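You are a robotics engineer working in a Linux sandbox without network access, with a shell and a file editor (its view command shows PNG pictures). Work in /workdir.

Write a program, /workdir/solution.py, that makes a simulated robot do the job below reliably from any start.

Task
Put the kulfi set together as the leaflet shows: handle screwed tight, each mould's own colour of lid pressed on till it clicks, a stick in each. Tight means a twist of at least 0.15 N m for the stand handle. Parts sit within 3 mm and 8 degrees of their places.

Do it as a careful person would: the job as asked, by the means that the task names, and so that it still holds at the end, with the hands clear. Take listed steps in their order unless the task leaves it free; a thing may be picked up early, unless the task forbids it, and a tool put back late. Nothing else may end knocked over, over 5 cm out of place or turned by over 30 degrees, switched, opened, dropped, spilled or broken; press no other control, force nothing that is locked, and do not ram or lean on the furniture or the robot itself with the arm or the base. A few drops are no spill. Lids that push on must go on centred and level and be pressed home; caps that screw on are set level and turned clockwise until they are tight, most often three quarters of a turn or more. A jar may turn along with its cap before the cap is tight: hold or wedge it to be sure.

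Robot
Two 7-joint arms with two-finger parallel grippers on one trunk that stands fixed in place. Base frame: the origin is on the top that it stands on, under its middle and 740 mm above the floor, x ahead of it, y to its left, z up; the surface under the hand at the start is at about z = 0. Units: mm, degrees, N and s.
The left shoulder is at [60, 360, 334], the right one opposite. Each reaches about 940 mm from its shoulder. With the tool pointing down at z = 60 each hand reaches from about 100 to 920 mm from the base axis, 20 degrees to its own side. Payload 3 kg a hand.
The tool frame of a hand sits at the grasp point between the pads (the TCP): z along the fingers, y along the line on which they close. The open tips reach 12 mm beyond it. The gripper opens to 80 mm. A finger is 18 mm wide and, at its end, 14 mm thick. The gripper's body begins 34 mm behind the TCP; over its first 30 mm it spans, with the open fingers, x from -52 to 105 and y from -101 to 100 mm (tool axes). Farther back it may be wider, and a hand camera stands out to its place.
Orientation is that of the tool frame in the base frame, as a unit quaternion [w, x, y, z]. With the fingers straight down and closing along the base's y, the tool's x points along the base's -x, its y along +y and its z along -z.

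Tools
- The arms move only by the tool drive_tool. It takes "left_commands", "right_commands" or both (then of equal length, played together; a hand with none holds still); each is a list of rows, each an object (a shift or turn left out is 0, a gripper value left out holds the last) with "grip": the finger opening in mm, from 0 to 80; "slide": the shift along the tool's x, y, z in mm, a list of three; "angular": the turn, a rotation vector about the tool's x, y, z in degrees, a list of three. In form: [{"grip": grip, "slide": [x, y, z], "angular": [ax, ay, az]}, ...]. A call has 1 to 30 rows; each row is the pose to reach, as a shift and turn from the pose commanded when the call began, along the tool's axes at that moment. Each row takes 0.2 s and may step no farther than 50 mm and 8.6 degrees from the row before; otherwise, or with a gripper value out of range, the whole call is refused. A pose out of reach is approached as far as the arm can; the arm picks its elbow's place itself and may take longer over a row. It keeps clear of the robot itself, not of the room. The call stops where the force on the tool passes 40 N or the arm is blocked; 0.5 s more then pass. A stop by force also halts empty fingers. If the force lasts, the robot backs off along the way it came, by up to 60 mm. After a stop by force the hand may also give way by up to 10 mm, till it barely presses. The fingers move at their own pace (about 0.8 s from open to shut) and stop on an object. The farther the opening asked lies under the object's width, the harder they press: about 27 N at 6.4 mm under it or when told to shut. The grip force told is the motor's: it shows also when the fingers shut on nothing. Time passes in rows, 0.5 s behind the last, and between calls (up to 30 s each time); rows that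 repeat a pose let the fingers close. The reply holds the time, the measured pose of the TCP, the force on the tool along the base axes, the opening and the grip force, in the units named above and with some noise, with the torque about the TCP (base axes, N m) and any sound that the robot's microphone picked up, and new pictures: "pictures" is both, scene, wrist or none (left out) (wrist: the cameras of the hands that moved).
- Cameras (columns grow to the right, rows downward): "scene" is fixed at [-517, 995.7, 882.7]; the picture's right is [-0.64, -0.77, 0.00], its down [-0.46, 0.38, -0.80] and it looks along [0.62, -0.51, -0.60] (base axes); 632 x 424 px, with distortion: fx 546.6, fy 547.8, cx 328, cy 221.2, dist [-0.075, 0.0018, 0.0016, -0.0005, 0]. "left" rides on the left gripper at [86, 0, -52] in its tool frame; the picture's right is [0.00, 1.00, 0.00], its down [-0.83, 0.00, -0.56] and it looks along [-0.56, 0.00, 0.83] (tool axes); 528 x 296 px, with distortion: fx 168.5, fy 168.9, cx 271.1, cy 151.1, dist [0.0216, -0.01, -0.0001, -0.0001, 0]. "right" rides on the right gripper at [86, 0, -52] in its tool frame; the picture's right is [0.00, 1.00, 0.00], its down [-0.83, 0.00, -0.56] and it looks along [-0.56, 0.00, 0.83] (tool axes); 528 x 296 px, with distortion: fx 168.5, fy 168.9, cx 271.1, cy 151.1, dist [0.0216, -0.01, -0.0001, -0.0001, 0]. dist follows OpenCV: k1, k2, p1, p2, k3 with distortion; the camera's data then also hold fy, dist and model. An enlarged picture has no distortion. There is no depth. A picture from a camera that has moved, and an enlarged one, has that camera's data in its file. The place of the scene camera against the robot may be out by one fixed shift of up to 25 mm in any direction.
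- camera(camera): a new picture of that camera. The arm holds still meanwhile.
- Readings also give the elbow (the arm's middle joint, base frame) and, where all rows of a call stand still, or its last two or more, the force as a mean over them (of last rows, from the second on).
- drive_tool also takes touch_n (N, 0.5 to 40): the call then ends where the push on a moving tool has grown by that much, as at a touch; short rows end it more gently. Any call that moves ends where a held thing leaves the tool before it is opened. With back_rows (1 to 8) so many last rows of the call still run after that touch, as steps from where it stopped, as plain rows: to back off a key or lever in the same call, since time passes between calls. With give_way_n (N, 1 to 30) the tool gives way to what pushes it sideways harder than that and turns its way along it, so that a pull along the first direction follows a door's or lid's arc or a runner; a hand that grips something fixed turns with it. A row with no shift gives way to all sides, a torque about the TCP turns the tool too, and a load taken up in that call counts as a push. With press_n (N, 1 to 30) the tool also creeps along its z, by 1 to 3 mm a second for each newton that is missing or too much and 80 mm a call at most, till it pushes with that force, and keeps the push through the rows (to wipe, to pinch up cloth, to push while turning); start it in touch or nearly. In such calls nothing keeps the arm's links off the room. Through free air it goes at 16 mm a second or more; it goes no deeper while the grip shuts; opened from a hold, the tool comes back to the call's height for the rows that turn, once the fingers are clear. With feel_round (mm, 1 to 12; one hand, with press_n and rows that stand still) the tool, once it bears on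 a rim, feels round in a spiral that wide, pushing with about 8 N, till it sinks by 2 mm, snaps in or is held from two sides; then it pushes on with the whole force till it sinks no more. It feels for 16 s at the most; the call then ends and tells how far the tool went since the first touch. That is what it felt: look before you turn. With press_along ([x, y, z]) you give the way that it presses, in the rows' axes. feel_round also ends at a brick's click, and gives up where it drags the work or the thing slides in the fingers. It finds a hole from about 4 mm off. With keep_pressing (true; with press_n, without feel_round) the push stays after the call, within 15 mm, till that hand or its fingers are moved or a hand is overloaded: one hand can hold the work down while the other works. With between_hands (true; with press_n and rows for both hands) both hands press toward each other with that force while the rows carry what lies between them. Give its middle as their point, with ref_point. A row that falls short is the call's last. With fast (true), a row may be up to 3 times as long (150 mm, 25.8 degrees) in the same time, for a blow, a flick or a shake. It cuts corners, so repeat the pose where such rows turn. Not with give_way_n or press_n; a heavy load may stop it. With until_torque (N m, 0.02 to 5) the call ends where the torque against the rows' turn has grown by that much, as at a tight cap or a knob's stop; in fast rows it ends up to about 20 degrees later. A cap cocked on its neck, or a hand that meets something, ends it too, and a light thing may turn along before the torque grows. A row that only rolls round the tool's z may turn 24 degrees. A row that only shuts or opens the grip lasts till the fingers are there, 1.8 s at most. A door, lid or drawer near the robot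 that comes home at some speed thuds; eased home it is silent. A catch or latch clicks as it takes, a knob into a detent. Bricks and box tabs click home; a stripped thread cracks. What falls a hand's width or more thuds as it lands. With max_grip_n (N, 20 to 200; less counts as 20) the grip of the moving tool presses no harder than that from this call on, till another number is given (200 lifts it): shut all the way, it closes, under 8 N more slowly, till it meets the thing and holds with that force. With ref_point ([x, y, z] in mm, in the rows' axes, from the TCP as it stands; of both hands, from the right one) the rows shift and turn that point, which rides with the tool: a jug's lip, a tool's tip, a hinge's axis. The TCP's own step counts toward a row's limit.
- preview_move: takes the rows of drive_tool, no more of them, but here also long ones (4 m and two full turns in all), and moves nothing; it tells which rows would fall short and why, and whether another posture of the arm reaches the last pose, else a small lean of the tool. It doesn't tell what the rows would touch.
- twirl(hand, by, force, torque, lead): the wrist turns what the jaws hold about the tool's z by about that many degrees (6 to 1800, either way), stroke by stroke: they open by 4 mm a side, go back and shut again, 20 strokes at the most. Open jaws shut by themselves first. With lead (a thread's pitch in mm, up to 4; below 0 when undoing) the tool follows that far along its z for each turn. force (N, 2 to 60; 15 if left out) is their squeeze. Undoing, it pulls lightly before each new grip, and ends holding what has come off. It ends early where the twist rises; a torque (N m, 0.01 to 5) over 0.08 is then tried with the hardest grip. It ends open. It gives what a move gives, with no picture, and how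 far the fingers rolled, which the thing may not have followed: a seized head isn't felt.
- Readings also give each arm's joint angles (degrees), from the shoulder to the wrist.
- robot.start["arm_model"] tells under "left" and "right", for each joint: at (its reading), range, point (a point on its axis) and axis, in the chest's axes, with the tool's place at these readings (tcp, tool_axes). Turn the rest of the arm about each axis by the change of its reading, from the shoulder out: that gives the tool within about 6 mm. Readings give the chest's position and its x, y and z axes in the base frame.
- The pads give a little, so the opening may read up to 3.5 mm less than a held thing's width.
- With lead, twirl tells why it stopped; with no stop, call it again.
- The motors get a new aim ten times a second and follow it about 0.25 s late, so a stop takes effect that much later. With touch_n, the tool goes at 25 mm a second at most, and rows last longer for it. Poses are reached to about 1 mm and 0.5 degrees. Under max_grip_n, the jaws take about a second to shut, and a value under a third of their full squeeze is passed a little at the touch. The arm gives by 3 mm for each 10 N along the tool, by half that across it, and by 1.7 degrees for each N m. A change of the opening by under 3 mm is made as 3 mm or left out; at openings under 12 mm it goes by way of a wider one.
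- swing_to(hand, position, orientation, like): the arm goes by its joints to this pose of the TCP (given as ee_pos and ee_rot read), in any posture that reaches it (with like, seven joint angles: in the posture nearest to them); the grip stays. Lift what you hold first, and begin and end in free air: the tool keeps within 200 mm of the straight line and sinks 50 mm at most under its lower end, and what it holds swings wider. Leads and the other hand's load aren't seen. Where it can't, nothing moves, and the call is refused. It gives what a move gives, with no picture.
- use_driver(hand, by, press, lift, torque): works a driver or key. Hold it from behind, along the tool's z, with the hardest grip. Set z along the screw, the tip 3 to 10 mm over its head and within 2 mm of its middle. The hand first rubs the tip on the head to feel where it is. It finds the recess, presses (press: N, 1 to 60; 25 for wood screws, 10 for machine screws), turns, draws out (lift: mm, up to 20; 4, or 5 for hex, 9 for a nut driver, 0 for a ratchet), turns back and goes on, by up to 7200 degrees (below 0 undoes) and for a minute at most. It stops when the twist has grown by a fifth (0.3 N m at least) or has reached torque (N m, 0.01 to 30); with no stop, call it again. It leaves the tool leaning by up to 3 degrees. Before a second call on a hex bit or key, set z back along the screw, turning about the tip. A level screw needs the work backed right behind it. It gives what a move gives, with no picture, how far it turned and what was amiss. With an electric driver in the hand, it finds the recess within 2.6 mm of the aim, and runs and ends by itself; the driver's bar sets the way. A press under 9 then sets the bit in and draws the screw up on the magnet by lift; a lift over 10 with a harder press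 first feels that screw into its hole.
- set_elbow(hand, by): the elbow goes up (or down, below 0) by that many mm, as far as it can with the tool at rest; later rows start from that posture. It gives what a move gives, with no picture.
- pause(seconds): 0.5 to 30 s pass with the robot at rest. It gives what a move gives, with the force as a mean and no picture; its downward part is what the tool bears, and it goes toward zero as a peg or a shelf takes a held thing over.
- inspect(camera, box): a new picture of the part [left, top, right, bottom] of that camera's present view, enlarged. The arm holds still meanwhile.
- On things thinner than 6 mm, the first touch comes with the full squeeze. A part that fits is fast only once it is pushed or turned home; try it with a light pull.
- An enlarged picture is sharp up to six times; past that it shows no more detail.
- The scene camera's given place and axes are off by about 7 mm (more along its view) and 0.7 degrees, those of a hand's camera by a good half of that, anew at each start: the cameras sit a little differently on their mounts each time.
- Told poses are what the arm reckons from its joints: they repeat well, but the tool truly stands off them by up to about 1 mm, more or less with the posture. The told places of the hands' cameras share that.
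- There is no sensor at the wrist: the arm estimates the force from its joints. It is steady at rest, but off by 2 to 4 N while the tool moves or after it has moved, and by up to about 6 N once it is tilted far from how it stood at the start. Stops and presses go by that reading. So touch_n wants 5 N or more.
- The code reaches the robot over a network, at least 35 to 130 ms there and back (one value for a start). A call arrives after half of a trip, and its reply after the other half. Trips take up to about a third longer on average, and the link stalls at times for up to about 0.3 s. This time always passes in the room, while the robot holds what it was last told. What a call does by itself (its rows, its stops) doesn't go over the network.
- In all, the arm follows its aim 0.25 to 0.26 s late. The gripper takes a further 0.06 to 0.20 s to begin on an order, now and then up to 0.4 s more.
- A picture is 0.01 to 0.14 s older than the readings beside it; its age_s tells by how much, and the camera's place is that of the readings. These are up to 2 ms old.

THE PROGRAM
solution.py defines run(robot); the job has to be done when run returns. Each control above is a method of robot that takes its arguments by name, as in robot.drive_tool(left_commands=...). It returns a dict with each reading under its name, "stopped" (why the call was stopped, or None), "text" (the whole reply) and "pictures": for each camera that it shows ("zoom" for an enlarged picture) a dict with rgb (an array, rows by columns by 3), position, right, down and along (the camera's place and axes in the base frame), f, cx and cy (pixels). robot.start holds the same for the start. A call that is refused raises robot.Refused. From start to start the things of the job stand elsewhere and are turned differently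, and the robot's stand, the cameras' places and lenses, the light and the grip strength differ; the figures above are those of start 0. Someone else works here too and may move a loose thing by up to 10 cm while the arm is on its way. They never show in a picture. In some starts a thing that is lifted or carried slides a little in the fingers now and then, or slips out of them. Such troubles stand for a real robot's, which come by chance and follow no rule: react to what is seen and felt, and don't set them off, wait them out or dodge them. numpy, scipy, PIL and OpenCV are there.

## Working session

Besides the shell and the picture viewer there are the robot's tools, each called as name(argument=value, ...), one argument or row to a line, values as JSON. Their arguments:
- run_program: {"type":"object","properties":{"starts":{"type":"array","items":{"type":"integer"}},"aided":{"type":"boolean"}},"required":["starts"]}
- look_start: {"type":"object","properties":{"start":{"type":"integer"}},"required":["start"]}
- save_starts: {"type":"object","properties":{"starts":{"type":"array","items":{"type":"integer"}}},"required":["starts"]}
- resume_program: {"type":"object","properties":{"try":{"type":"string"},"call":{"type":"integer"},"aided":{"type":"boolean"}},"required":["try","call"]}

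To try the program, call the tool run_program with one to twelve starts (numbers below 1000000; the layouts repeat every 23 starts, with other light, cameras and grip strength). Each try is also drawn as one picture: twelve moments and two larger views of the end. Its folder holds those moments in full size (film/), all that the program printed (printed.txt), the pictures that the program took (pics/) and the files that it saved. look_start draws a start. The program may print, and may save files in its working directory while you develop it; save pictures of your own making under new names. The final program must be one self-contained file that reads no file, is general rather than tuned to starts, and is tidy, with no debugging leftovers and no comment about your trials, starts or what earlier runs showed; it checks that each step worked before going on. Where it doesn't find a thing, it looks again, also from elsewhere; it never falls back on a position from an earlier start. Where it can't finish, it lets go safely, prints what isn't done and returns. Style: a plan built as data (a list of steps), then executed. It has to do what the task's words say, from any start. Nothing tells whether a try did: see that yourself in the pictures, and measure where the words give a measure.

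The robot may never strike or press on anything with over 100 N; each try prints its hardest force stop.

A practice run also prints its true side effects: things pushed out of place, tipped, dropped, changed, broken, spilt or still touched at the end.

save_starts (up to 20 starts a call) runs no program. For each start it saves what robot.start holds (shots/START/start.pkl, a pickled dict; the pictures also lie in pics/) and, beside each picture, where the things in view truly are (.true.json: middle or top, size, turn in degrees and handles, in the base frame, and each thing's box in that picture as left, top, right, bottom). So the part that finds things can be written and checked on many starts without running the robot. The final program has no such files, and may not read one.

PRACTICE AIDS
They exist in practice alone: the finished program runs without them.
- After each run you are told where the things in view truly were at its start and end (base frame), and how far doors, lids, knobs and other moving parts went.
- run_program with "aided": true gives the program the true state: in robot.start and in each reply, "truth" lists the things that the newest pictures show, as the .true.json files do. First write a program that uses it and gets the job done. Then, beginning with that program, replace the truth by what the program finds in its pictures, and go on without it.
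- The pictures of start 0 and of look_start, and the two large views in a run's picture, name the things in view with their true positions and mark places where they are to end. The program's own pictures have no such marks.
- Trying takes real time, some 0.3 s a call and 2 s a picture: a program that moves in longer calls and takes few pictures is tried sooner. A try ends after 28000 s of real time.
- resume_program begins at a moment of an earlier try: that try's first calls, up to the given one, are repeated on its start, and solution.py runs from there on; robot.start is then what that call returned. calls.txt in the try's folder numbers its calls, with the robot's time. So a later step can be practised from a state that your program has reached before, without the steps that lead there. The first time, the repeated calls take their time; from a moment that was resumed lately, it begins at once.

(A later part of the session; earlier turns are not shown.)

```bash
cd /workdir && sed -n 401,800p src/d_job.py
```

```text
        room = np.minimum(room, self.overview.inset[::3, ::3] - 30) - size
        cost = 0.05 * norm(points - near, axis=-1) + np.maximum(0, 70 - room) + abs(radius - 400) / 15
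        cost[(radius < 325) | (radius > 600) | (room < 8) | (points[..., 0] < 100)] = np.inf
        for _ in range(5):
            spot = points.reshape(-1, 3)[cost.argmin()] * (1, 1, 0)
            if cost.min() < np.inf:
                yield pose(spot, (0, 0, bearing(spot - SHOULDER)))
            cost[norm(points - spot, axis=-1) < 60] = np.inf

    def set_down(self, avoid=()):
        """Put the load on a free spot of the table, so that the next grasp gets it nearer to being fitted."""
        arm, thing, room = self.arm, self.arm.load, Room(self.things())
        kind, shape = thing.kind, thing.shape

        def ways(choosy):
            for rank, stance in enumerate(resting_poses(kind)):
                lying = 45 < lean(stance) < 135
                for spot in self.free_spots(thing.middle, max(shape.radius, lying * shape.height / 2), avoid):
                    options = [self.placings(room, kind, arm.hold, arm.width, T, PARTS[kind].drop)
                               for T in spot @ spin(np.arange(0, 360 if lying else 1, 30)) @ stance]
                    for way in ranked(way for option in options for way in option[:1 if lying else 20])[:20:2]:
                        then = self.grasps(Thing(kind, way.T @ arm.hold)) if choosy else []
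                        if not choosy or any(detours(kind, w.grip) <= rank and w.cost < DETOUR for w in then):
                            yield way

        self.measure_load()
        way = self.go(itertools.chain(ways(True), ways(False)), 30)
        arm.descend(way.T, 18, way.rise or -10)
        self.check_load()
        thing.T, thing.stray = way.T @ arm.hold, True
        self.loose.append(thing)
        self.let_go(arm.width + 12)

    def put_aside(self, ways, avoid=()):
        self.pick(ranked(way._replace(cost=way.cost + 9 * max(1, detours(way.thing.kind, way.grip))) for way in ways))
        self.set_down(avoid)

    def make_room(self, thing):
        """Move away a loose part that keeps the hand from a thing, or the stand; failing that, take it askew."""
        groups = [[other] for other in self.movables(but=thing)]
        if thing.skin[:, 2].min() < 3:
            groups.append(list(self.stand.values()))
        groups = sorted(groups, key=lambda group: distance_to(group, thing.middle))[:5]
        for skews, enough in (((0,), len(self.grasps(thing)) + 4), (SKEWS, 1)):
            for count in range(len(groups) + 1):
                ways = self.grasps(thing, sum(groups[:count], []), skews)
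                if len(ways) < enough:
                    continue
                if not count:
                    return self.put_aside(ways)
                if groups[count - 1][0] in self.loose:
                    return self.put_aside(self.grasps(groups[count - 1][0]), [thing.middle])
                return self.slide_stand(*self.work_spot(*EASY_REACH, shun=thing))
        raise Trouble(f'the {thing} cannot be taken')

    def fetch(self, kind, colour, target, supports=()):
        """Take up a part so that it can be fitted at the target, by way of free spots if need be. Strays come first."""
        arm = self.arm
        for _ in range(12):
            room, self.leads = Room(self.things(but=supports)), [Thing(kind, target(), colour)]
            parts = [thing for thing in self.loose if (thing.kind, thing.colour) == (kind, colour)]
            if not parts:
                raise Trouble(f'no {self.leads[0]} is to be seen')

            @functools.lru_cache(None)
            def cost_of_fitting(grip):
                placings = self.placings(room, kind, inv(grip.T), grip.width, target()) if grip.fits else []
                return placings[0].cost if placings else DETOUR * (1 + max(1, detours(kind, grip)))

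            ways = [way._replace(cost=way.cost + cost_of_fitting(way.grip) + 9 * DETOUR * (not thing.stray))
                    for thing in parts for way in self.grasps(thing)]
            try:
                way = self.pick(ranked(ways))
            except NoWay:
                self.make_room(parts[-1])
                continue
            room = Room(self.things(but=supports))
            if way.grip.fits and self.placings(room, kind, arm.hold, arm.width, target()):
                return
            self.set_down()
        raise Trouble(f'the {self.leads[0]} cannot be brought to its place')

    def line_up(self, target, supports, measure):
        """Hold the load over its place and measure both. Returns the hand's pose that puts it there, and its rise."""
        arm, kind = self.arm, self.arm.load.kind
        part = PARTS[kind]
        for _ in range(3):
            ways = self.placings(Room(self.things(but=supports)), kind, arm.hold, arm.width, target())
            if kind == 'handle':
                ways.sort(key=lambda way: abs(polar(way.T)[3] - 50))
            way = self.go(ways, part.hover)
            self.measure_load()
            measure()
            goal = target() @ way.turn @ inv(arm.hold)
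            if lean(inv(way.T) @ goal) < 3 and norm((goal - way.T)[:3, 3]) < 8:
                return goal, way.rise
        raise Trouble(f'the {arm.load} does not stay put in the fingers')

    def bring(self, kind, colour, target, supports, measure):
        """Carry a part over its place and lower it till it rests there. Returns the hand's pose for that place."""
        arm, part = self.arm, PARTS[kind]
        self.fetch(kind, colour, target, supports)
        for nudge in 3 * np.array(NUDGES[:3]) if kind == 'stick' else 1.2 * np.array(NUDGES):
            goal, rise = self.line_up(target, supports, measure)
            goal = pose(moved(spin(bearing(goal[:3, 1]) - 90), nudge)) @ goal
            arm.move(raised(goal, part.hover))
            height = arm.descend(goal, part.entry, rise or -7)
            self.check_load()
            if part.rests[0] < height < max(part.rests[1], rise + 2):
                return goal
            arm.move(raised(goal, max(part.hover, height + 15)), 20)
        raise Trouble(f'the {arm.load} does not go into its place')

    def leave(self, key, target):
        """Let go of the load in its place on the stand, and rise."""
        self.stand[key], self.arm.load.T = self.arm.load, target
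        self.let_go(self.arm.width + 7)

    def confirm(self, key, sway=0.0):
        """See that a part stands where it was left."""
        thing = self.stand[key]
        frame, before = pose((*thing.place[:2], 92)), thing.T
        seen = self.measure(self.arm.look_at([thing]), thing, (3, 3, 0, sway, sway, 0),
                            (1.5, 1.5, 0.7, sway + 0.4, sway + 0.4, 0.01), frame)
        if not seen or norm((inv(frame) @ thing.T @ inv(before) @ frame)[:3, 3]) > 3.5:
            del self.stand[key]
            raise Trouble(f'the {thing} is not in its place')

    # ---- the steps

    def park_right_arm(self):
        arm = Arm(self.robot, 'right')
        for goal in (np.r_[arm.aim[:2, 3], 430], np.array([295, -275, 700])):
            way = goal - arm.aim[:3, 3]
            arm.follow(pose(np.outer(eased(norm(way) / 45), way)) @ arm.aim)

    def find_parts(self):
        self.survey()
        if not (self.leaflet and self.block and self.stand):
            raise Trouble('the leaflet, the sticks or the base is not to be seen')

    def calibrate(self):
        """Learn how the camera sits on the hand, from the holder seen from several sides."""
        arm, sightings = self.arm, []
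        holder = next((thing for thing in self.loose if thing.kind == 'holder'), None)
        if not holder:
            raise Trouble('the holder is not to be seen')
        for standpoint in ((320, (0, -25, 25)), (220, (60, 40)), (220, (0, -20, 20), (25, 15)),
                           (220, (-75, -55, -95)), (220, (-140, -120))):
            self.look_over(holder.place, *standpoint)
            view = arm.look_at([holder], 16)
            if not self.measure(view, holder, (13, 13, 3, 0, 0, 4), (9, 9, 5, 1, 1, 4)):
                raise Trouble('the holder is not where it was')
            sightings.append((view, holder.T))
            holder.T = upright(holder.T)
        mount, misfit = solve_mount(sightings)
        if misfit > 0.8:
            raise Trouble('the holder was moved')
        arm.mount = mount
        self.overview = Overview([View(old.picture, arm.mount, arm.in_hand, old.gap) for old in self.overview.views])
        self.take_stock()
        if not (self.leaflet and self.block and self.stand):
            raise Trouble('the leaflet, the sticks or the base is not to be seen')
        self.calibrated = True

    def work_spot(self, least, wanted, shun=None):
        """The best place for the stand at `least` so far from the arm, and the loose things in the way there."""
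        start, movable = self.stand['base'].place, self.movables(but=shun)
        points = self.overview.points(2)[::2, ::2].reshape(-1, 3)
        radius = norm((points - SHOULDER)[:, :2], axis=1)
        keep = (radius > least) & (radius < 515) & (self.overview.inset[::2, ::2].ravel() > 60)
        keep &= norm(points - start, axis=1) < 400
        points, radius = points[keep], radius[keep]
        ways = start + (0, 0, 2) + np.linspace(0.2, 1, 17)[:, None, None] * (points - start) * (1, 1, 0)
        blocked = [thing.distance(ways).min(0) < (83 if thing.kind == 'holder' else 93) for thing in movable]
        cost = 60 * sum(blocked) + 0.03 * norm(points - start, axis=1) + 0.2 * np.maximum(0, wanted - radius)
        cost += 0.6 * np.maximum(0, 150 - self.leaflet.distance(points))
        cost += sum(0.4 * np.maximum(0, (125 if thing.kind == 'lid' else 105) - thing.distance(points))
                    for thing in self.loose if thing.kind != 'holder')
        if shun:
            cost += 2 * np.maximum(0, 190 - shun.distance(points))
        for thing in self.things(but=[*self.stand.values(), *movable]):
            cost += 1000 * (thing.distance(ways).min(0) < min(88, thing.distance(start + (0, 0, 2)) - 1))
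        best = cost.argmin()
        return points[best] * (1, 1, 0), [thing for thing, hit in zip(movable, blocked) if hit[best]]

    def slide_stand(self, spot, in_the_way):
        """Clear the way, then slide the stand to the spot by its topmost part."""
        arm, base, parts = self.arm, self.stand['base'], list(self.stand.values())
        top = self.stand.get('handle') or self.stand.get('holder') or base
        for thing in in_the_way:
            self.put_aside(self.grasps(thing), np.linspace(base.place, spot, 9))
        room = Room(self.things(but=parts))

        def share_of_way(T):
            steps = pose(np.outer(np.linspace(0.1, 1, 10), (spot - base.place) * (1, 1, 0))) @ T
            reach = np.minimum(leeway(steps), leeway(raised(steps, HOVER)))
            return np.cumprod((room.floor(steps, hand_skin(44))[1] < 0) & (reach > 0)).mean()

        for _ in range(4):
            if norm((spot - base.place)[:2]) < 8:
                return
            ways = [way._replace(cost=way.cost - 10 * share_of_way(way.T)) for way in self.grasps(top, [base])[:30]]
            way = self.take_hold(ranked(ways), lambda thing: self.glance_at_stand())
            shift, before = (spot - base.place) * (1, 1, 0) * share_of_way(arm.aim), arm.pose
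            stopped = arm.drive(pose(np.outer(eased(norm(shift) / 14), shift)) @ raised(arm.aim, 1))
            for thing in parts:
                thing.T = pose((arm.pose - before)[:3, 3] * (1, 1, 0)) @ thing.T
            self.let_go(way.grip.width + 12)
            if stopped:
                raise Trouble(f'the stand does not slide: {stopped}')
            self.look_over_stand()
        raise Trouble('the stand does not get to the work spot')

    def bring_stand_out(self, least, wanted):
        self.look_over_stand()
        if norm((self.stand['base'].place - SHOULDER)[:2]) < wanted:
            self.slide_stand(*self.work_spot(least, wanted))

    def seat_holder(self):
        base = self.stand['base']

        def target():
            return raised(base.T, HOLDER_ON_BASE)

        if 'holder' not in self.stand:
            self.look_over_stand()
            self.bring('holder', 'white', target, [base], lambda: None)
            self.leave('holder', target())
        self.look_over_stand()

    def turn_handle(self, most=360):
        """One clockwise stroke, pressing so that the stand holds still. Returns whether it took a firm twist."""
        arm, handle = self.arm, self.stand['handle']
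        start, axis = arm.aim, pose(handle.place)
        arm.follow(raised(start, -np.array([2, 4.5, PRESS])))
        rest, stroke = arm.twist, min(most, polar(start)[3] + 160)
        angles = stroke * eased(stroke / (8.3 if stroke > 60 else 3))
        stopped = arm.drive(raised(axis @ spin(-angles) @ inv(axis) @ start, -PRESS - angles / 360), until_torque=0.33)
        firm = 'torque' in stopped if stopped else arm.twist - rest > 0.22
        self.turned += polar(start)[3] - polar(arm.pose)[3]
        if not stopped:
            arm.follow([raised(arm.aim, PRESS)])
        height = max(HANDLE_HOME, HANDLE_ON_STUD - self.turned / 360)
        handle.T = raised(self.stand['holder'].T, height - HOLDER_ON_BASE)
        self.let_go(42, 35)
        return firm

    def start_handle(self):
        arm, holder = self.arm, self.stand['holder']

        def target():
            return raised(holder.T, HANDLE_ON_STUD - HOLDER_ON_BASE)

        if 'handle' not in self.stand:
            self.bring('handle', 'black', target, [holder], self.glance_at_stand)
            self.stand['handle'], arm.load = arm.load, None
            self.turn_handle()

    def tighten_handle(self):
        """Turn till a stroke takes a firm twist, and a short one after it does so again."""
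        arm, holder, handle = self.arm, self.stand['holder'], self.stand['handle']
        yaw, firm = bearing(handle.place - SHOULDER) + 68, 0
        for _ in range(16):
            self.go([Way(0, hand_pose(handle.place + 82 * UP, yaw))], 35)
            self.open_to(42)
            self.measure_stand(arm.look_at([holder, handle]), 6, 30)
            if firm == 2:
                break
            goal = hand_pose(handle.place + 82 * UP, yaw)
            arm.follow(sweep(arm.aim, raised(goal, 20)) + [raised(goal, height) for height in (12, 5, 0)])
            if arm.grip(0, max_grip_n=PARTS['handle'].force) or not arm.holds(30):
                raise Trouble('the fingers missed the handle')
            firm = firm + 1 if self.turn_handle(20 if firm else 360) else 0
        else:
            raise Trouble('the handle does not get tight')
        holder.T = holder.T @ spin(60 * round((self.leaflet.heading - 90 - holder.heading) / 60))

    def put_mould(self, seat):
        holder = self.stand['holder']

        def target():
            return holder.T @ pose(SEATS[seat] + (MOULD_ON_BASE - HOLDER_ON_BASE) * UP)

        if ('mould', seat) not in self.stand:
            self.bring('mould', PATTERN[seat], target, (), self.glance_at_stand)
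            self.leave(('mould', seat), target())
        self.confirm(('mould', seat))

    def put_on(self, kind, colour, support, height, supports):
        """Bring a lid or a stick to its place on the part that takes it. Returns the hand's pose and the part's."""
        def target():
            return pose(support.top + (height - support.shape.height) * UP)

        def measure():
            if not self.measure(self.arm.look_at([support]), support, (4, 4, 0, 0, 0, 0),
                                (2, 2, 0.4, 0.2, 0.2, 0.01), pose(support.top)):
                self.glance_at_stand()

        return self.bring(kind, colour, target, supports, measure), target()

    def put_lid(self, seat):
        arm, mould, clicks = self.arm, self.stand['mould', seat], self.arm.clicks
        if ('lid', seat) in self.stand:
            return
        goal, target = self.put_on('lid', PATTERN[seat], mould, LID_ON_MOULD, [mould])
        for force in (20, 28):
            if arm.clicks == clicks:
                arm.push_down(goal, arm.aim[2, 3] - goal[2, 3] - np.arange(1, 17), force)
        if arm.clicks == clicks:
            arm.move(raised(goal, HOVER), 20)
            raise Trouble('the lid does not click')
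        self.leave(('lid', seat), target)

    def put_stick(self, seat):
        if ('stick', seat) not in self.stand:
            _, target = self.put_on('stick', 'wood', self.stand['lid', seat], STICK_IN_LID, ())
            self.leave(('stick', seat), target)
        self.confirm(('stick', seat), sway=4)

    def stand_back(self):
        self.go(Way(0, from_polar(station)) for station in STATIONS[1:])

    # ---- when things go wrong

    def free_the_hand(self):
        """Put down what is in the fingers, or open them if they carry nothing, and rise."""
        arm = self.arm
        if arm.load:
            arm.grip(0)
        if arm.load and arm.holds(arm.width):
            arm.drive(sweep(arm.aim, raised(arm.aim, 15), 12))
            self.set_down()
        else:
            arm.load = None
            arm.grip(min(80, arm.gap + 10))
        arm.drive(sweep(arm.aim, raised(arm.aim, np.clip(230 - arm.aim[2, 3], 0, 90))))

    def recover(self):
        self.failed_ways += [self.last_way] if self.last_way else []
        self.free_the_hand()
        self.survey()
        if self.calibrated:
            self.look_over_stand()

    def give_up(self):
        for action in (self.free_the_hand, self.stand_back):
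            try:
                action()
            except (Trouble, self.robot.Refused) as trouble:
                print(trouble)


# ------------------------------------------------------------------------------------- the plan

Step = namedtuple('Step', 'name action arguments', defaults=[()])
PLAN = [
    Step('lift the right arm out of the way', Job.park_right_arm),
    Step('find the parts', Job.find_parts),
    Step('calibrate the camera', Job.calibrate),
    Step('slide the base clear of the arm', Job.bring_stand_out, CLEAR_OF_ARM),
    Step('seat the holder on the base', Job.seat_holder),
    Step('slide the stand into easy reach', Job.bring_stand_out, EASY_REACH),
    Step('start the handle on its stud', Job.start_handle),
    Step('screw the handle tight', Job.tighten_handle),
    *[Step(f'stand a {colour} mould in seat {k + 1}', Job.put_mould, (k,)) for k, colour in enumerate(PATTERN)],
    *[Step(f'press a {colour} lid on mould {k + 1}', Job.put_lid, (k,)) for k, colour in enumerate(PATTERN)],
    *[Step(f'put a stick in lid {k + 1}', Job.put_stick, (k,)) for k in range(6)],
    Step('take the hand clear', Job.stand_back),
]
TRIES = 8


def run(robot):
    job, to_do, failures = Job(robot), list(PLAN), 0
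    while to_do and failures < TRIES:
        step = to_do[0]
        try:
            if failures:
                job.recover()
            step.action(job, *step.arguments)
            to_do, failures, job.failed_ways = to_do[1:], 0, []
        except (Trouble, robot.Refused) as trouble:
            print(f'{step.name}: {trouble}')
            failures += 1
    if to_do:
        job.give_up()
        print('Not done: ' + '; '.join(step.name for step in to_do))
    else:
        print('The kulfi set is put together.')
```

```bash
cd /workdir && cat dev/mock.py; cat dev/mockall; cat dev/build; cat dev/ed.py
```

```text
"""mock.py start [seed] : run the job's logic on a perfect robot (seed: scatter strays)"""
import os, sys, pickle, time, glob; sys.path.insert(0,'/workdir/src'); sys.path.insert(0,'/workdir/dev')
import numpy as np, all as M
from all import *
np.set_printoptions(precision=0, suppress=True, linewidth=220)
N=int(sys.argv[1]); seed=int(sys.argv[2]) if len(sys.argv)>2 else 0; verbose=len(sys.argv)>3
start=pickle.load(open(f'/workdir/shots/{N}/start.pkl','rb'))
new=glob.glob(f'/workdir/runs/02[023]_start{N}/debug.pkl')
if new: St=pickle.load(open(new[0],'rb'))['stocks'][1]; V=St['views']; MOUNT=St['mount']
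else: V=pickle.load(open(glob.glob(f'/workdir/runs/01[56]_start{N}/views.pkl')[0],'rb')); MOUNT=np.eye(4)
LAG=float(os.environ.get('LAG',0.4))
class Refused(Exception): pass
S=dict(t=0,job=None,width=30,step='',minclear={},cpu=0,last=time.process_time(),worst=0,rows=0)
class Robot:
    Refused=Refused
    def __init__(s):
        s.start=start; s.T={}; s.gap={}
        for side in('left','right'):
            w,x,y,z=start[side+'_ee_rot']; s.T[side]=pose(start[side+'_ee_pos'],Rotation.from_quat((x,y,z,w)).as_rotvec(degrees=True)); s.gap[side]=80
        s.in_hand=Arm(s,'left').in_hand
    def reply(s,stopped=None,text=''):
        d=time.process_time()-S['last']; S['cpu']+=d; S['t']+=d
        if d>S['worst']: S['worst']=d; S['worst_at']=S['step']
        r=dict(stopped=stopped,text=text)
        for side in s.T:
            x,y,z,w=Rotation.from_matrix(s.T[side][:3,:3]).as_quat()
            r.update({side+'_ee_pos':s.T[side][:3,3].tolist(),side+'_ee_rot':[w,x,y,z],side+'_finger_gap':s.gap[side],side+'_joint angles':[0]*7,side+'_wrist_torque':[0,0,0],side+'_elbow':[0,0,640]})
        C=s.T['left']@s.in_hand; p=dict(start['pictures']['left'],right=C[:3,0],down=C[:3,1],along=C[:3,2],position=C[:3,3]); r['pictures']=dict(left=p,zoom=p)
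        S['last']=time.process_time(); return r
    def check(s,T):
        job=S['job']; pts=moved(T,hand_skin(round(s.gap['left']))[::2]); load=job.arm.load
        for th in job.things():
            if norm(th.middle-T[:3,3])>400 or S.get('sliding') and th in job.stand.values(): continue
            for name,p in (('hand',pts),('load',moved(T@job.arm.hold,load.shape.skin[:200]) if load else None)):
                if p is None or th is load: continue
                d=th.distance(p).min()
                if d<0.5:
                    key=(S['step'],name,str(th)); S['minclear'][key]=min(S['minclear'].get(key,9),d)
    def drive_tool(s,left_commands=None,right_commands=None,**o):
        t0=time.process_time()
        side='left' if left_commands else 'right'; rows=left_commands or right_commands; A=s.T[side]; last=np.eye(4); assert 1<=len(rows)<=30
        stopped=None; lag=A
        for row in rows:
            if 'grip' in row:
                assert 0<=row['grip']<=80
                s.gap[side]=row['grip'] or S['width']; S['t']+=1; continue
            D=pose(row['slide'],row['angular']); d=inv(last)@D; last=D
            assert norm(d[:3,3])<=50 and np.degrees(Rotation.from_matrix(d[:3,:3]).magnitude())<=8.6,(d,S['step'])
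            prev=s.T[side]; s.T[side]=A@D; S['t']+=0.2; S['rows']+=1
            if side=='left':
                def mix(P,Q,f): return pose(P[:3,3]+f*(Q-P)[:3,3],(Rotation.from_matrix(P[:3,:3])*Rotation.from_rotvec(f*Rotation.from_matrix(P[:3,:3].T@Q[:3,:3]).as_rotvec())).as_rotvec(degrees=True))
                for f in (0.5,1): lag=mix(lag,mix(prev,s.T[side],f),LAG); (f==1 or norm(d[:3,3])>15) and s.check(lag)
                if leeway(s.T[side])<-3: S['minclear'][(S['step'],'reach','')]=leeway(s.T[side])
            if 'until_torque' in o and S['job'].turned+np.degrees(Rotation.from_matrix(D[:3,:3]).magnitude())>1480: stopped='torque'; break
        S['t']+=0.6; S['last']+=time.process_time()-t0
        return s.reply(stopped)
    def preview_move(s,left_commands):
        assert len(left_commands)<=30
        return s.reply()
    def swing_to(s,hand,position,orientation,like):
        w,x,y,z=orientation; s.T[hand]=pose(position,Rotation.from_quat((x,y,z,w)).as_rotvec(degrees=True)); S['t']+=1; return s.reply()
    def camera(s,camera): return s.reply()
    def inspect(s,camera,box): return s.reply()
def push_down(self,goal,heights,force):
    heights=np.array(heights); keep=heights[heights>0.01]
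    if heights.min()<=0: keep=np.r_[keep,0]
    self.drive(raised(goal,keep),touch_n=force); self.clicks+=force>=20
    return keep[-1]
Arm.push_down=push_down
look_round=Job.look_round
def lr(self,stations):
    look_round(self,stations); return [View(v[0],MOUNT,self.arm.in_hand,80) for v in V] if stations is STATIONS else []
Job.look_round=lr
Job.measure=lambda *a,**k:True
M.fit=lambda v,t,*a:(1.0,t.T)
M.solve_mount=lambda s:(MOUNT,0)
Job.check_stock=lambda s:None; Job.search=lambda s,d:None
go=Job.go
def g(self,ways,hover=0):
    if verbose and isinstance(ways,list): L=ways
    else: L=[]
    S['carry']=True
    try: w=go(self,ways,hover); S['carry']=False
    except NoWay:
        S['carry']=False
        if verbose: print('   at',polar(self.arm.aim),'load',self.arm.load,len(L),'ways')
        for x in L[:6]: print('    ',x.thing and x.thing.middle,polar(x.T),f'{x.cost:.0f} lee {leeway(x.T):.0f} {leeway(raised(x.T,hover)):.0f}')
        raise
    S['width']=w.grip.width if w.grip else 30 if not self.arm.load else self.arm.width
    if verbose: print('    go',polar(w.T),f'cost {w.cost:.1f} rise {w.rise:.1f}',w.grip and detours(w.thing.kind,w.grip),f"t={S['t']:.0f}")
    return w
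Job.go=g
sd=Job.set_down
def set_down(self,avoid=()):
    sd(self,avoid); th=self.loose[-1]; STATS['set']+=1
    if verbose: print('   set down',th,th.middle,round(lean(th.T)))
Job.set_down=set_down
rng=np.random.default_rng(seed); LOST=[]; P=float(os.environ.get('P',0.35)) if seed else 0; STATS=Counter()
follow=Arm.follow
def fo(self,path):
    job=S['job']
    if self.load and len(path)>12 and S.get('carry') and rng.random()<P and STATS[S['step']]<2:
        STATS[S['step']]+=1
        k=rng.integers(1,len(path)); follow(self,path[:k]); th=self.load; c=th.middle
        for n in range(3000):
            k={'stick':1,'holder':0}.get(th.kind, rng.choice(3,p={'lid':(.4,.25,.35),'mould':(.1,.85,.05),'handle':(.1,.85,.05),'stick':(0,1,0),'holder':(1,0,0)}[th.kind]))
            th.T=pose(c*(1,1,0)+np.r_[rng.normal(0,(15 if k!=1 else 45)+n/20,2),0],(0,0,rng.uniform(0,360)))@th.shape.stances[k]
            if distance_to(job.things(),th.skin).min()>0.5 and job.overview.on_table(th.middle[None])[0]: break
        th.stray=True; LOST.append(th); self.load=None; robot.gap['left']=0; self.gap=0; STATS['slips']+=1
        near=sorted(job.things(),key=lambda t:t.distance(th.skin).min())[:2]
        S['stray']=f"{th} {th.middle} stance {k} head {round(th.heading)} r={norm((th.middle-SHOULDER)[:2]):.0f} near {[(t.kind,round(t.distance(th.skin).min())) for t in near]}"
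        if verbose: print('  slip',S['stray'])
        raise Trouble('slip')
    follow(self,path)
Arm.follow=fo
def search(s,d): s.loose+=LOST; LOST.clear()
Job.search=search
mr=Job.make_room
def make_room(s,th):
    STATS['room']+=1
    if verbose: print('  make room',th)
    mr(s,th)
Job.make_room=make_room
ss=Job.slide_stand
def slide(s,*a):
    S['sliding']=True; STATS['slide']+=1
    try: ss(s,*a)
    finally: S['sliding']=False
Job.slide_stand=slide
robot=Robot(); job=S['job']=Job(robot)
if os.environ.get('F'):
    for step in PLAN[:3]: step.action(job)
    st=pickle.load(open(os.environ['F'],'rb')); job.leaflet,job.block,job.stand,job.loose=st[:4]; P=0; verbose=True
    step=[s for s in PLAN if s.name==(st[7] if len(st)>7 else os.environ['STEP'])][0]
    print([(str(t),t.middle,round(lean(t.T))) for t in job.loose if t.stray]); step.action(job,*step.arguments); sys.exit()
for step in PLAN:
    S['step']=step.name; others=0
    if verbose: print(step.name)
    for failures in range(20):
        try:
            if failures: job.recover()
            step.action(job,*step.arguments); break
        except Trouble as e:
            if str(e)=='slip': continue
            others+=1
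            if verbose: print('  trouble',e)
            if others==2:
                print('FAIL',N,seed,step.name,'|',e,'|',S.get('stray')); STATS['fail']+=1
                pickle.dump((job.leaflet,job.block,job.stand,job.loose,job.arm.load,job.arm.hold,job.arm.aim,step.name),open(f'/tmp/fail_{N}_{seed}_{STATS["fail"]}.pkl','wb'))
                th=job.arm.load or [t for t in job.loose if t.stray][-1]; job.arm.load=None
                if th in job.loose: job.loose.remove(th)
                th.T=next(job.free_spots(th.middle,60,()))@th.shape.stances[th.kind=='stick']; job.loose.append(th)
                job.arm.aim=robot.T['left']=from_polar(STATIONS[2])
            if others==4: print('GIVE UP',N,seed,step.name,e); sys.exit()
    if 'calibrate' in step.name and job.missing(): print('missing',job.missing())
bad={k:round(float(v),1) for k,v in S['minclear'].items() if not (k[1]=='load' and (v>-3.5 or 'press' in k[0] and 'mould' in k[2] and v>-10.2 or 'put a' in k[0] and k[2]=='block' or 'put a' in k[0] and k[2].split()[0]==PATTERN[int(k[0][-1])-1] or 'seat the' in k[0] and k[2]=='base' or 'start the' in k[0] and k[2] in ('base','holder'))) and not (k[1]=='hand' and k[2] in('handle',) and 'handle' in k[0]) and not (k[1]=='hand' and k[2] in('base','holder') and 'slide' in k[0]) and not (k[1]=='hand' and k[2]=='handle' and v>-4)}
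print(N,f"t={S['t']:.0f} cpu={S['cpu']:.0f} worst {S['worst']:.1f} at {S['worst_at']} rows {S['rows']} stand {job.stand['base'].place}",{k:STATS[k] for k in('slips','set','room','slide','fail')},bad)
#!/bin/bash
# mockall seed starts...
cd /workdir; s=$1; shift; printf '%s\n' "$@" | OMP_NUM_THREADS=1 xargs -P 2 -I{} sh -c "python3 dev/mock.py {} $s > /tmp/mock_{}.txt 2>&1"; for n in "$@"; do tail -${TAIL:-12} /tmp/mock_$n.txt | cut -c1-500; done
#!/bin/bash
# build final | build [steps] [scenario file]
cd /workdir; cat src/a_geometry.py src/b_vision.py src/c_arm.py src/d_job.py > src/all.py
if [ "$1" = final ]; then cp src/all.py solution.py; else (cat src/all.py; echo "STOP_AFTER = ${1:-99}"; [ -n "$2" ] && cat $2; cat dev/dbg.py) > solution.py; fi
python3 -m py_compile solution.py && wc -l src/all.py
A,B,C,D=['/workdir/src/'+f for f in('a_geometry.py','b_vision.py','c_arm.py','d_job.py')]
G='/workdir/dev/dbg.py'
def sub(path, a, b, n=1):
    s=open(path).read(); assert s.count(a)>=1, (path,a)
    assert n==0 or s.count(a)==n, (s.count(a),a)
    open(path,'w').write(s.replace(a,b))
```

```bash
cd /workdir && sed -i 's/^Job.measure=lambda \*a,\*\*k:True/Job.measure=lambda *a,**k:True; View.shade=lambda s,t:1.0/' dev/mock.py && dev/build 99 && time dev/mockall 0 2 10 && cat dev/dbg.py
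```

```text
1772 src/all.py
2 t=1012 cpu=29 worst 3.7 at calibrate the camera rows 3224 stand [414. 204.   0.] {'slips': 0, 'set': 3, 'room': 0, 'slide': 1, 'fail': 0} {}
10 t=1058 cpu=31 worst 3.9 at calibrate the camera rows 3389 stand [432. 258.   0.] {'slips': 0, 'set': 4, 'room': 0, 'slide': 1, 'fail': 0} {}


# ======== development diagnostics
import re, pickle, time, traceback
np.set_printoptions(precision=1, suppress=True, linewidth=220)
_log = open('log.txt', 'w'); _state = dict(t=0, n=0, truth=None, cpu=time.process_time(), own=0.0, worst=0); _fits = []; _stocks = []; _exams = []
_print = print
def log(*a): _log.write(f"{_state['t']:.0f} " + ' '.join(str(x) for x in a) + '\n'); _log.flush()
def print(*a): log('PRINT', *a); _print(*[str(x)[:160] for x in a])
_NAME = {'base':'kulfi stand base','holder':'mould holder','mould':'kulfi mould','lid':'mould lid','handle':'stand handle','stick':'bamboo stick'}
class _Robot:
    def __init__(s, r): s._r = r; s.start = r.start; s.Refused = r.Refused; s.last = time.process_time()
    def __getattr__(s, name):
        f = getattr(s._r, name)
        def call(**kw):
            think = time.process_time() - s.last; _state['own'] += think
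            if think > 6: log(f'  think {think:.0f}s before', name)
            try: r = f(**kw)
            except s.Refused as e: log('REFUSED', name, e); raise
            finally: s.last = time.process_time()
            _state['n'] += 1; _state['t'] = r.get('time_s', _state['t'])
            if name in ('camera', 'inspect'): _state['truth'] = r.get('truth')
            heard = [l for l in r['text'].split('\n') if l.startswith('heard')]
            if r.get('stopped') or heard: log(f"  #{_state['n']} stop", re.sub(r'stopped in | .left hand.|the force on the tool changed by as much as was asked.*', '', str(r.get('stopped')))[:120], heard, 'z', r['left_ee_pos'][2], 'F', r['left_force'], 'gap', r['left_finger_gap'])
            elif name == 'drive_tool' and norm(r['left_force']) > 9: log(f"  #{_state['n']} force", r['left_force'], 'twist', r['left_wrist_torque'][2], 'grip', r['left_grasp_force'], 'z', r['left_ee_pos'][2])
            if name == 'preview_move' and 'fall short' in r['text']: log('  preview', re.sub(r'(, \d+)+ ', ' ', r['text'])[20:260].replace('\n', ' '))
            if name == 'drive_tool' and re.search('short|reach|body', r['text']): log('  text', r['text'][:400].replace('\n', ' '))
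            return r
        return call
def _truth(kind, T):
    L = _state['truth']
    if not L or kind not in _NAME: return ''
    c = moved(T, SHAPES[kind].bounds.mean(0)); L = [t for t in L if t['name'] == _NAME[kind]]
    if not L: return ''
    t = min(L, key=lambda t: norm(t['centre'] - c))
    if norm(t['centre'] - c) > 25: return ''
    return f"| err {c - t['centre']} tilt {t['tilt']}/{lean(T):.0f}" + (f" yaw {wrapped(bearing(T[:3,0]) - t['yaw'], 0, 60):.1f}" if kind in ('base', 'holder') else '')
def _pack(v): return dict(picture=v.picture, gap=v.gap, table=v.table, camera=v.camera, hand=v.hand)
def _say(t): return f"{t} {t.middle.round().astype(int)} lean {lean(t.T):.0f}" if t else 'None'
_fit = fit
def fit(views, thing, others, frame, search, spread):
    T0 = thing.T; q, T = _fit(views, thing, others, frame, search, spread)
    d = inv(frame) @ T @ inv(T0) @ frame; k = len(_fits)
    _fits.append(dict(n=_state['n'], views=[_pack(v) for v in views], thing=(thing.kind, T0, thing.colour), after=T, others=[(t.kind, t.T) for t in others], frame=frame, search=search, spread=spread, q=q))
    log(f"  fit{k} #{_state['n']} {thing} q={q:.2f} d={d[:3,3]} {Rotation.from_matrix(d[:3,:3]).as_rotvec(degrees=True)} {_truth(thing.kind, T)}")
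    return q, T
_identify = identify
def identify(guess, views, others):
    _exams.append(dict(n=_state['n'], guess=(guess.kind, guess.T, guess.colour), views=[_pack(v) for v in views], others=[(t.kind, t.T, t.colour) for t in others], truth=_state['truth']))
    r = _identify(guess, views, others); log(f'  identify{len(_exams) - 1}', _say(guess), len(views), 'views ->', _say(r)); return r
def _wrap(cls, name, text):
    f = getattr(cls, name)
    def g(self, *a, **k):
        r = f(self, *a, **k); log(' ', name, text(self, r, *a)); return r
    setattr(cls, name, g)
_wrap(Job, 'go', lambda s, r, *a: f"{polar(r.T).round().astype(int)} cost {r.cost:.1f} rise {r.rise:.1f} q={np.round(s.arm.joints).astype(int)} e{s.arm.elbow:.0f}")
_wrap(Job, 'set_down', lambda s, r, *a: _say(s.loose[-1]))
_wrap(Arm, 'descend', lambda s, r, *a: f'{r:.1f}')
_wrap(Job, 'take_hold', lambda s, r, *a: f'{_say(r.thing)} gap {s.arm.gap} moves {detours(r.thing.kind, r.grip)}')
_wrap(Job, 'turn_handle', lambda s, r, *a: f'firm {r} turned {s.turned:.0f}')
_wrap(Job, 'make_room', lambda s, r, *a: _say(a[0]))
_wrap(Job, 'work_spot', lambda s, r, *a: f'{r[0]} {[str(t) for t in r[1]]} leaflet {s.leaflet.distance(r[0]):.0f}')
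_solve = solve_mount
def solve_mount(sightings):
    T, e = _solve(sightings); log('  mount', T[:3, 3], Rotation.from_matrix(T[:3,:3]).as_rotvec(degrees=True).round(2).tolist(), f'misfit {e:.2f}'); return T, e
def _stock(s, r, *a):
    _stocks.append(dict(n=_state['n'], views=[(v.picture, v.gap) for v in s.overview.views], mount=s.arm.mount, in_hand=s.arm.in_hand, things=[(t.kind, t.T, t.colour) for t in s.things()], truth=_state['truth']))
    return f'{len(_stocks) - 1} missing {dict(s.missing())} ' + ' '.join(f"{t.kind[0]}{(t.colour or '-')[0]}({t.middle[0]:.0f},{t.middle[1]:.0f}{',L' if lean(t.T) > 30 else ''})" for t in s.things()[len(FIXTURES):] if t.kind != 'stick' and (t not in s.stand.values() or t.kind == 'base'))
_wrap(Job, 'take_stock', _stock); _wrap(Job, 'check_stock', _stock)
def _step(step):
    def action(job, *a):
        log(f"STEP #{_state['n']}", step.name, f"cpu {_state['own']:.0f}"); return step.action(job, *a)
    return Step(step.name, action, step.arguments)
if 'SCENARIO' in globals(): PLAN = SCENARIO(PLAN)
PLAN = [_step(s) for s in PLAN][:STOP_AFTER]
_run = run
def run(robot):
    try: _run(_Robot(robot))
    except Exception: log(traceback.format_exc()); raise
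    finally: pickle.dump(dict(fits=_fits, stocks=_stocks, exams=_exams), open('debug.pkl', 'wb'))
real	0m56.431s
user	1m48.319s
sys	0m0.922s
```

run_program(
  starts=[23,25,33,34],
  aided=false,
)

```text
start 23: the program ran to its end; ended at 1050 s after 638 calls; force stops 0; side effects: none; picture: runs/032_start23/film.png
truly, at the start (base frame, mm): kulfi stand base middle [261.0, 387.0, 37.0], turned -85.0 degrees; mould holder middle [452.0, 387.0, 11.0], turned -84.0 degrees; kulfi mould middle [273.0, 545.0, 43.0], turned -53.0 degrees; bamboo stick middle [114.0, 230.0, 67.0], turned -103.0 degrees; kulfi mould middle [390.0, 527.0, 43.0], turned -71.0 degrees; bamboo stick middle [106.0, 197.0, 67.0], turned -103.0 degrees; kulfi mould middle [240.0, 625.0, 43.0], turned -78.0 degrees; bamboo stick middle [98.0, 164.0, 67.0], turned -103.0 degrees; kulfi mould middle [382.0, 637.0, 43.0], turned -92.0 degrees; bamboo stick middle [90.0, 131.0, 67.0], turned -103.0 degrees; kulfi mould middle [157.0, 648.0, 43.0], turned -58.0 degrees; bamboo stick middle [82.0, 98.0, 67.0], turned -103.0 degrees; kulfi mould middle [321.0, 645.0, 43.0], turned -121.0 degrees; bamboo stick middle [75.0, 65.0, 67.0], turned -103.0 degrees; stand handle middle [171.0, 535.0, 44.0], turned -50.0 degrees; mould lid middle [359.0, 243.0, 10.0], turned -52.0 degrees
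truly, at the end (base frame, mm): kulfi stand base middle [426.0, 413.0, 37.0], turned -83.0 degrees; mould holder middle [426.0, 413.0, 55.0], turned -83.0 degrees; kulfi mould middle [419.0, 468.0, 49.0], turned -10.0 degrees; bamboo stick middle [382.0, 380.0, 73.0], turned -127.0 degrees; kulfi mould middle [477.0, 391.0, 49.0], turned -101.0 degrees; bamboo stick middle [374.0, 436.0, 73.0], turned 93.0 degrees; kulfi mould middle [471.0, 446.0, 49.0], turned -46.0 degrees; bamboo stick middle [419.0, 469.0, 73.0], turned 45.0 degrees; kulfi mould middle [432.0, 359.0, 49.0], turned -151.0 degrees; bamboo stick middle [470.0, 446.0, 73.0], turned -5.0 degrees; kulfi mould middle [375.0, 436.0, 49.0], turned -123.0 degrees; bamboo stick middle [433.0, 359.0, 73.0], turned -62.0 degrees; kulfi mould middle [381.0, 380.0, 49.0], turned 107.0 degrees; bamboo stick middle [476.0, 391.0, 73.0], turned -86.0 degrees; stand handle middle [426.0, 413.0, 110.0], turned -59.0 degrees; mould lid middle [419.0, 468.0, 91.0], turned 82.0 degrees
The kulfi set is put together.

start 25: the program ran to its end; ended at 1097 s after 651 calls; force stops 0; side effects: none; picture: runs/032_start25/film.png
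truly, at the start (base frame, mm): kulfi stand base middle [288.0, 269.0, 37.0], turned -131.0 degrees; mould holder middle [426.0, 115.0, 11.0], turned -128.0 degrees; kulfi mould middle [481.0, 323.0, 43.0], turned -101.0 degrees; bamboo stick middle [36.0, 169.0, 67.0], turned -167.0 degrees; kulfi mould middle [415.0, 455.0, 43.0], turned -158.0 degrees; bamboo stick middle [3.0, 162.0, 67.0], turned -167.0 degrees; kulfi mould middle [518.0, 468.0, 43.0], turned -151.0 degrees; bamboo stick middle [-30.0, 154.0, 67.0], turned -167.0 degrees; kulfi mould middle [611.0, 420.0, 43.0], turned -143.0 degrees; bamboo stick middle [-63.0, 146.0, 67.0], turned -167.0 degrees; kulfi mould middle [551.0, 386.0, 43.0], turned -159.0 degrees; bamboo stick middle [-96.0, 139.0, 67.0], turned -167.0 degrees; kulfi mould middle [670.0, 355.0, 43.0], turned -162.0 degrees; bamboo stick middle [-130.0, 131.0, 67.0], turned -167.0 degrees; stand handle middle [459.0, 514.0, 44.0], turned -102.0 degrees; mould lid middle [185.0, 176.0, 10.0], turned -135.0 degrees
truly, at the end (base frame, mm): kulfi stand base middle [418.0, 201.0, 37.0], turned -129.0 degrees; mould holder middle [418.0, 201.0, 55.0], turned -130.0 degrees; kulfi mould middle [453.0, 245.0, 49.0], turned -134.0 degrees; bamboo stick middle [397.0, 253.0, 73.0], turned 0.0 degrees; kulfi mould middle [437.0, 148.0, 49.0], turned 175.0 degrees; bamboo stick middle [361.0, 211.0, 73.0], turned 127.0 degrees; kulfi mould middle [362.0, 210.0, 49.0], turned 79.0 degrees; kulfi mould middle [381.0, 158.0, 49.0], turned -140.0 degrees; kulfi mould middle [397.0, 253.0, 49.0], turned -167.0 degrees; bamboo stick middle [437.0, 148.0, 73.0], turned -77.0 degrees; kulfi mould middle [472.0, 192.0, 49.0], turned -117.0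 degrees; stand handle middle [418.0, 201.0, 110.0], turned -110.0 degrees; mould lid middle [381.0, 158.0, 91.0], turned -161.0 degrees; mould lid middle [397.0, 253.0, 91.0], turned -61.0 degrees; mould lid middle [362.0, 210.0, 91.0], turned -171.0 degrees; mould lid middle [453.0, 245.0, 91.0], turned -11.0 degrees
press a green lid on mould 2: the green lid is not where it was
The kulfi set is put together.

start 33: the program ran to its end; ended at 1344 s after 811 calls; force stops 0; side effects: none; picture: runs/032_start33/film.png
truly, at the start (base frame, mm): kulfi stand base middle [280.0, 317.0, 37.0], turned -105.0 degrees; mould holder middle [351.0, 70.0, 11.0], turned -137.0 degrees; kulfi mould middle [434.0, 405.0, 43.0], turned -148.0 degrees; kulfi mould middle [522.0, 368.0, 43.0], turned -168.0 degrees; kulfi mould middle [416.0, 573.0, 43.0], turned -139.0 degrees; kulfi mould middle [468.0, 478.0, 43.0], turned -113.0 degrees; kulfi mould middle [494.0, 598.0, 43.0], turned -168.0 degrees; kulfi mould middle [565.0, 461.0, 43.0], turned -161.0 degrees; bamboo stick middle [-62.0, 84.0, 67.0], turned -126.0 degrees; stand handle middle [332.0, 607.0, 44.0], turned -103.0 degrees; mould lid middle [173.0, 181.0, 10.0], turned -132.0 degrees; mould lid middle [195.0, 102.0, 10.0], turned -123.0 degrees; mould lid middle [212.0, 8.0, 10.0], turned -139.0 degrees; mould lid middle [76.0, 88.0, 10.0], turned -124.0 degrees; mould lid middle [113.0, -2.0, 10.0], turned -139.0 degrees; mould lid middle [164.0, -78.0, 10.0], turned -160.0 degrees
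truly, at the end (base frame, mm): kulfi stand base middle [442.0, 282.0, 37.0], turned -101.0 degrees; mould holder middle [443.0, 282.0, 55.0], turned -101.0 degrees; bamboo stick middle [400.0, 320.0, 73.0], turned 38.0 degrees; kulfi mould middle [453.0, 337.0, 49.0], turned -148.0 degrees; bamboo stick middle [453.0, 336.0, 73.0], turned -127.0 degrees; kulfi mould middle [401.0, 320.0, 49.0], turned 93.0 degrees; bamboo stick middle [495.0, 300.0, 73.0], turned -91.0 degrees; kulfi mould middle [390.0, 264.0, 49.0], turned 121.0 degrees; bamboo stick middle [432.0, 228.0, 73.0], turned -47.0 degrees; kulfi mould middle [431.0, 228.0, 49.0], turned 114.0 degrees; bamboo stick middle [483.0, 245.0, 73.0], turned 40.0 degrees; kulfi mould middle [484.0, 245.0, 49.0], turned -159.0 degrees; bamboo stick middle [390.0, 264.0, 73.0], turned -29.0 degrees; stand handle middle [442.0, 282.0, 110.0], turned -117.0 degrees; mould lid middle [390.0, 264.0, 91.0], turned 137.0 degrees; mould lid middle [431.0, 228.0, 91.0], turned -118.0 degrees
press a pink lid on mould 4: the arm stopped: stopped in row 24 (left hand): the held thing left the tool; the commanded pose is now the measured one
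press a yellow lid on mould 6: the arm stopped: stopped in row 6 (left hand): the held thing left the tool; the commanded pose is now the measured one
put a stick in lid 5: the arm stopped: stopped in row 16 (left hand): the held thing left the tool; the commanded pose is now the measured one
The kulfi set is put together.

start 34: the program ran to its end; ended at 1057 s after 623 calls; force stops 0; side effects: none; picture: runs/032_start34/film.png
truly, at the start (base frame, mm): kulfi stand base middle [356.0, 348.0, 37.0], turned -126.0 degrees; mould holder middle [459.0, 152.0, 11.0], turned -120.0 degrees; kulfi mould middle [412.0, 576.0, 43.0], turned -144.0 degrees; bamboo stick middle [112.0, 219.0, 67.0], turned -147.0 degrees; kulfi mould middle [460.0, 508.0, 43.0], turned -120.0 degrees; bamboo stick middle [84.0, 201.0, 67.0], turned -147.0 degrees; kulfi mould middle [564.0, 529.0, 43.0], turned -129.0 degrees; bamboo stick middle [55.0, 182.0, 67.0], turned -147.0 degrees; kulfi mould middle [710.0, 392.0, 43.0], turned -138.0 degrees; bamboo stick middle [26.0, 164.0, 67.0], turned -147.0 degrees; kulfi mould middle [618.0, 616.0, 43.0], turned -107.0 degrees; bamboo stick middle [-2.0, 146.0, 67.0], turned -147.0 degrees; kulfi mould middle [649.0, 465.0, 43.0], turned -102.0 degrees; bamboo stick middle [-31.0, 127.0, 67.0], turned -147.0 degrees; stand handle middle [490.0, 568.0, 44.0], turned -154.0 degrees; mould lid middle [215.0, 226.0, 10.0], turned -148.0 degrees
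truly, at the end (base frame, mm): kulfi stand base middle [457.0, 332.0, 37.0], turned -125.0 degrees; mould holder middle [457.0, 332.0, 55.0], turned -65.0 degrees; kulfi mould middle [490.0, 377.0, 49.0], turned 114.0 degrees; bamboo stick middle [400.0, 337.0, 73.0], turned 113.0 degrees; kulfi mould middle [479.0, 281.0, 49.0], turned -156.0 degrees; bamboo stick middle [433.0, 383.0, 73.0], turned 9.0 degrees; kulfi mould middle [401.0, 337.0, 49.0], turned 148.0 degrees; bamboo stick middle [489.0, 377.0, 73.0], turned -49.0 degrees; kulfi mould middle [424.0, 286.0, 49.0], turned -120.0 degrees; bamboo stick middle [513.0, 326.0, 73.0], turned -89.0 degrees; kulfi mould middle [434.0, 383.0, 49.0], turned -139.0 degrees; bamboo stick middle [479.0, 281.0, 73.0], turned -25.0 degrees; kulfi mould middle [513.0, 326.0, 49.0], turned -66.0 degrees; bamboo stick middle [424.0, 286.0, 73.0], turned -113.0 degrees; stand handle middle [457.0, 332.0, 110.0], turned -145.0 degrees; mould lid middle [424.0, 286.0, 91.0], turned -100.0 degrees
The kulfi set is put together.
```

```bash
cd /workdir && grep -n "PRINT" runs/032_start*/log.txt | cut -c1-220; grep -c preview runs/032_start*/log.txt; cat dev/lg
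```

```text
runs/032_start23/log.txt:344:1050 PRINT The kulfi set is put together.
runs/032_start25/log.txt:190:556 PRINT press a green lid on mould 2: the green lid is not where it was
runs/032_start25/log.txt:345:1097 PRINT The kulfi set is put together.
runs/032_start33/log.txt:236:696 PRINT press a pink lid on mould 4: the arm stopped: stopped in row 24 (left hand): the held thing left the tool; the commanded pose is now the measured one
runs/032_start33/log.txt:299:865 PRINT press a yellow lid on mould 6: the arm stopped: stopped in row 6 (left hand): the held thing left the tool; the commanded pose is now the measured one
runs/032_start33/log.txt:384:1171 PRINT put a stick in lid 5: the arm stopped: stopped in row 16 (left hand): the held thing left the tool; the commanded pose is now the measured one
runs/032_start33/log.txt:433:1344 PRINT The kulfi set is put together.
runs/032_start34/log.txt:333:1057 PRINT The kulfi set is put together.
runs/032_start23/log.txt:1
runs/032_start25/log.txt:2
runs/032_start33/log.txt:11
runs/032_start34/log.txt:8
#!/bin/bash
# lg run from to [width] : log lines between two sim times
awk -v a=$2 -v b=$3 '$1>=a && $1<=b' /workdir/runs/$1/log.txt | sed -E 's/ q=\[[^]]*\]//; s/ +/ /g; s/\[ /[/g; s/ rise 0.0//; s/-0\. /0 /g; s/\. / /g; s/; the commanded pose is now the measured one//; s/\[\] //' | cut -c1-${4:-170}
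```

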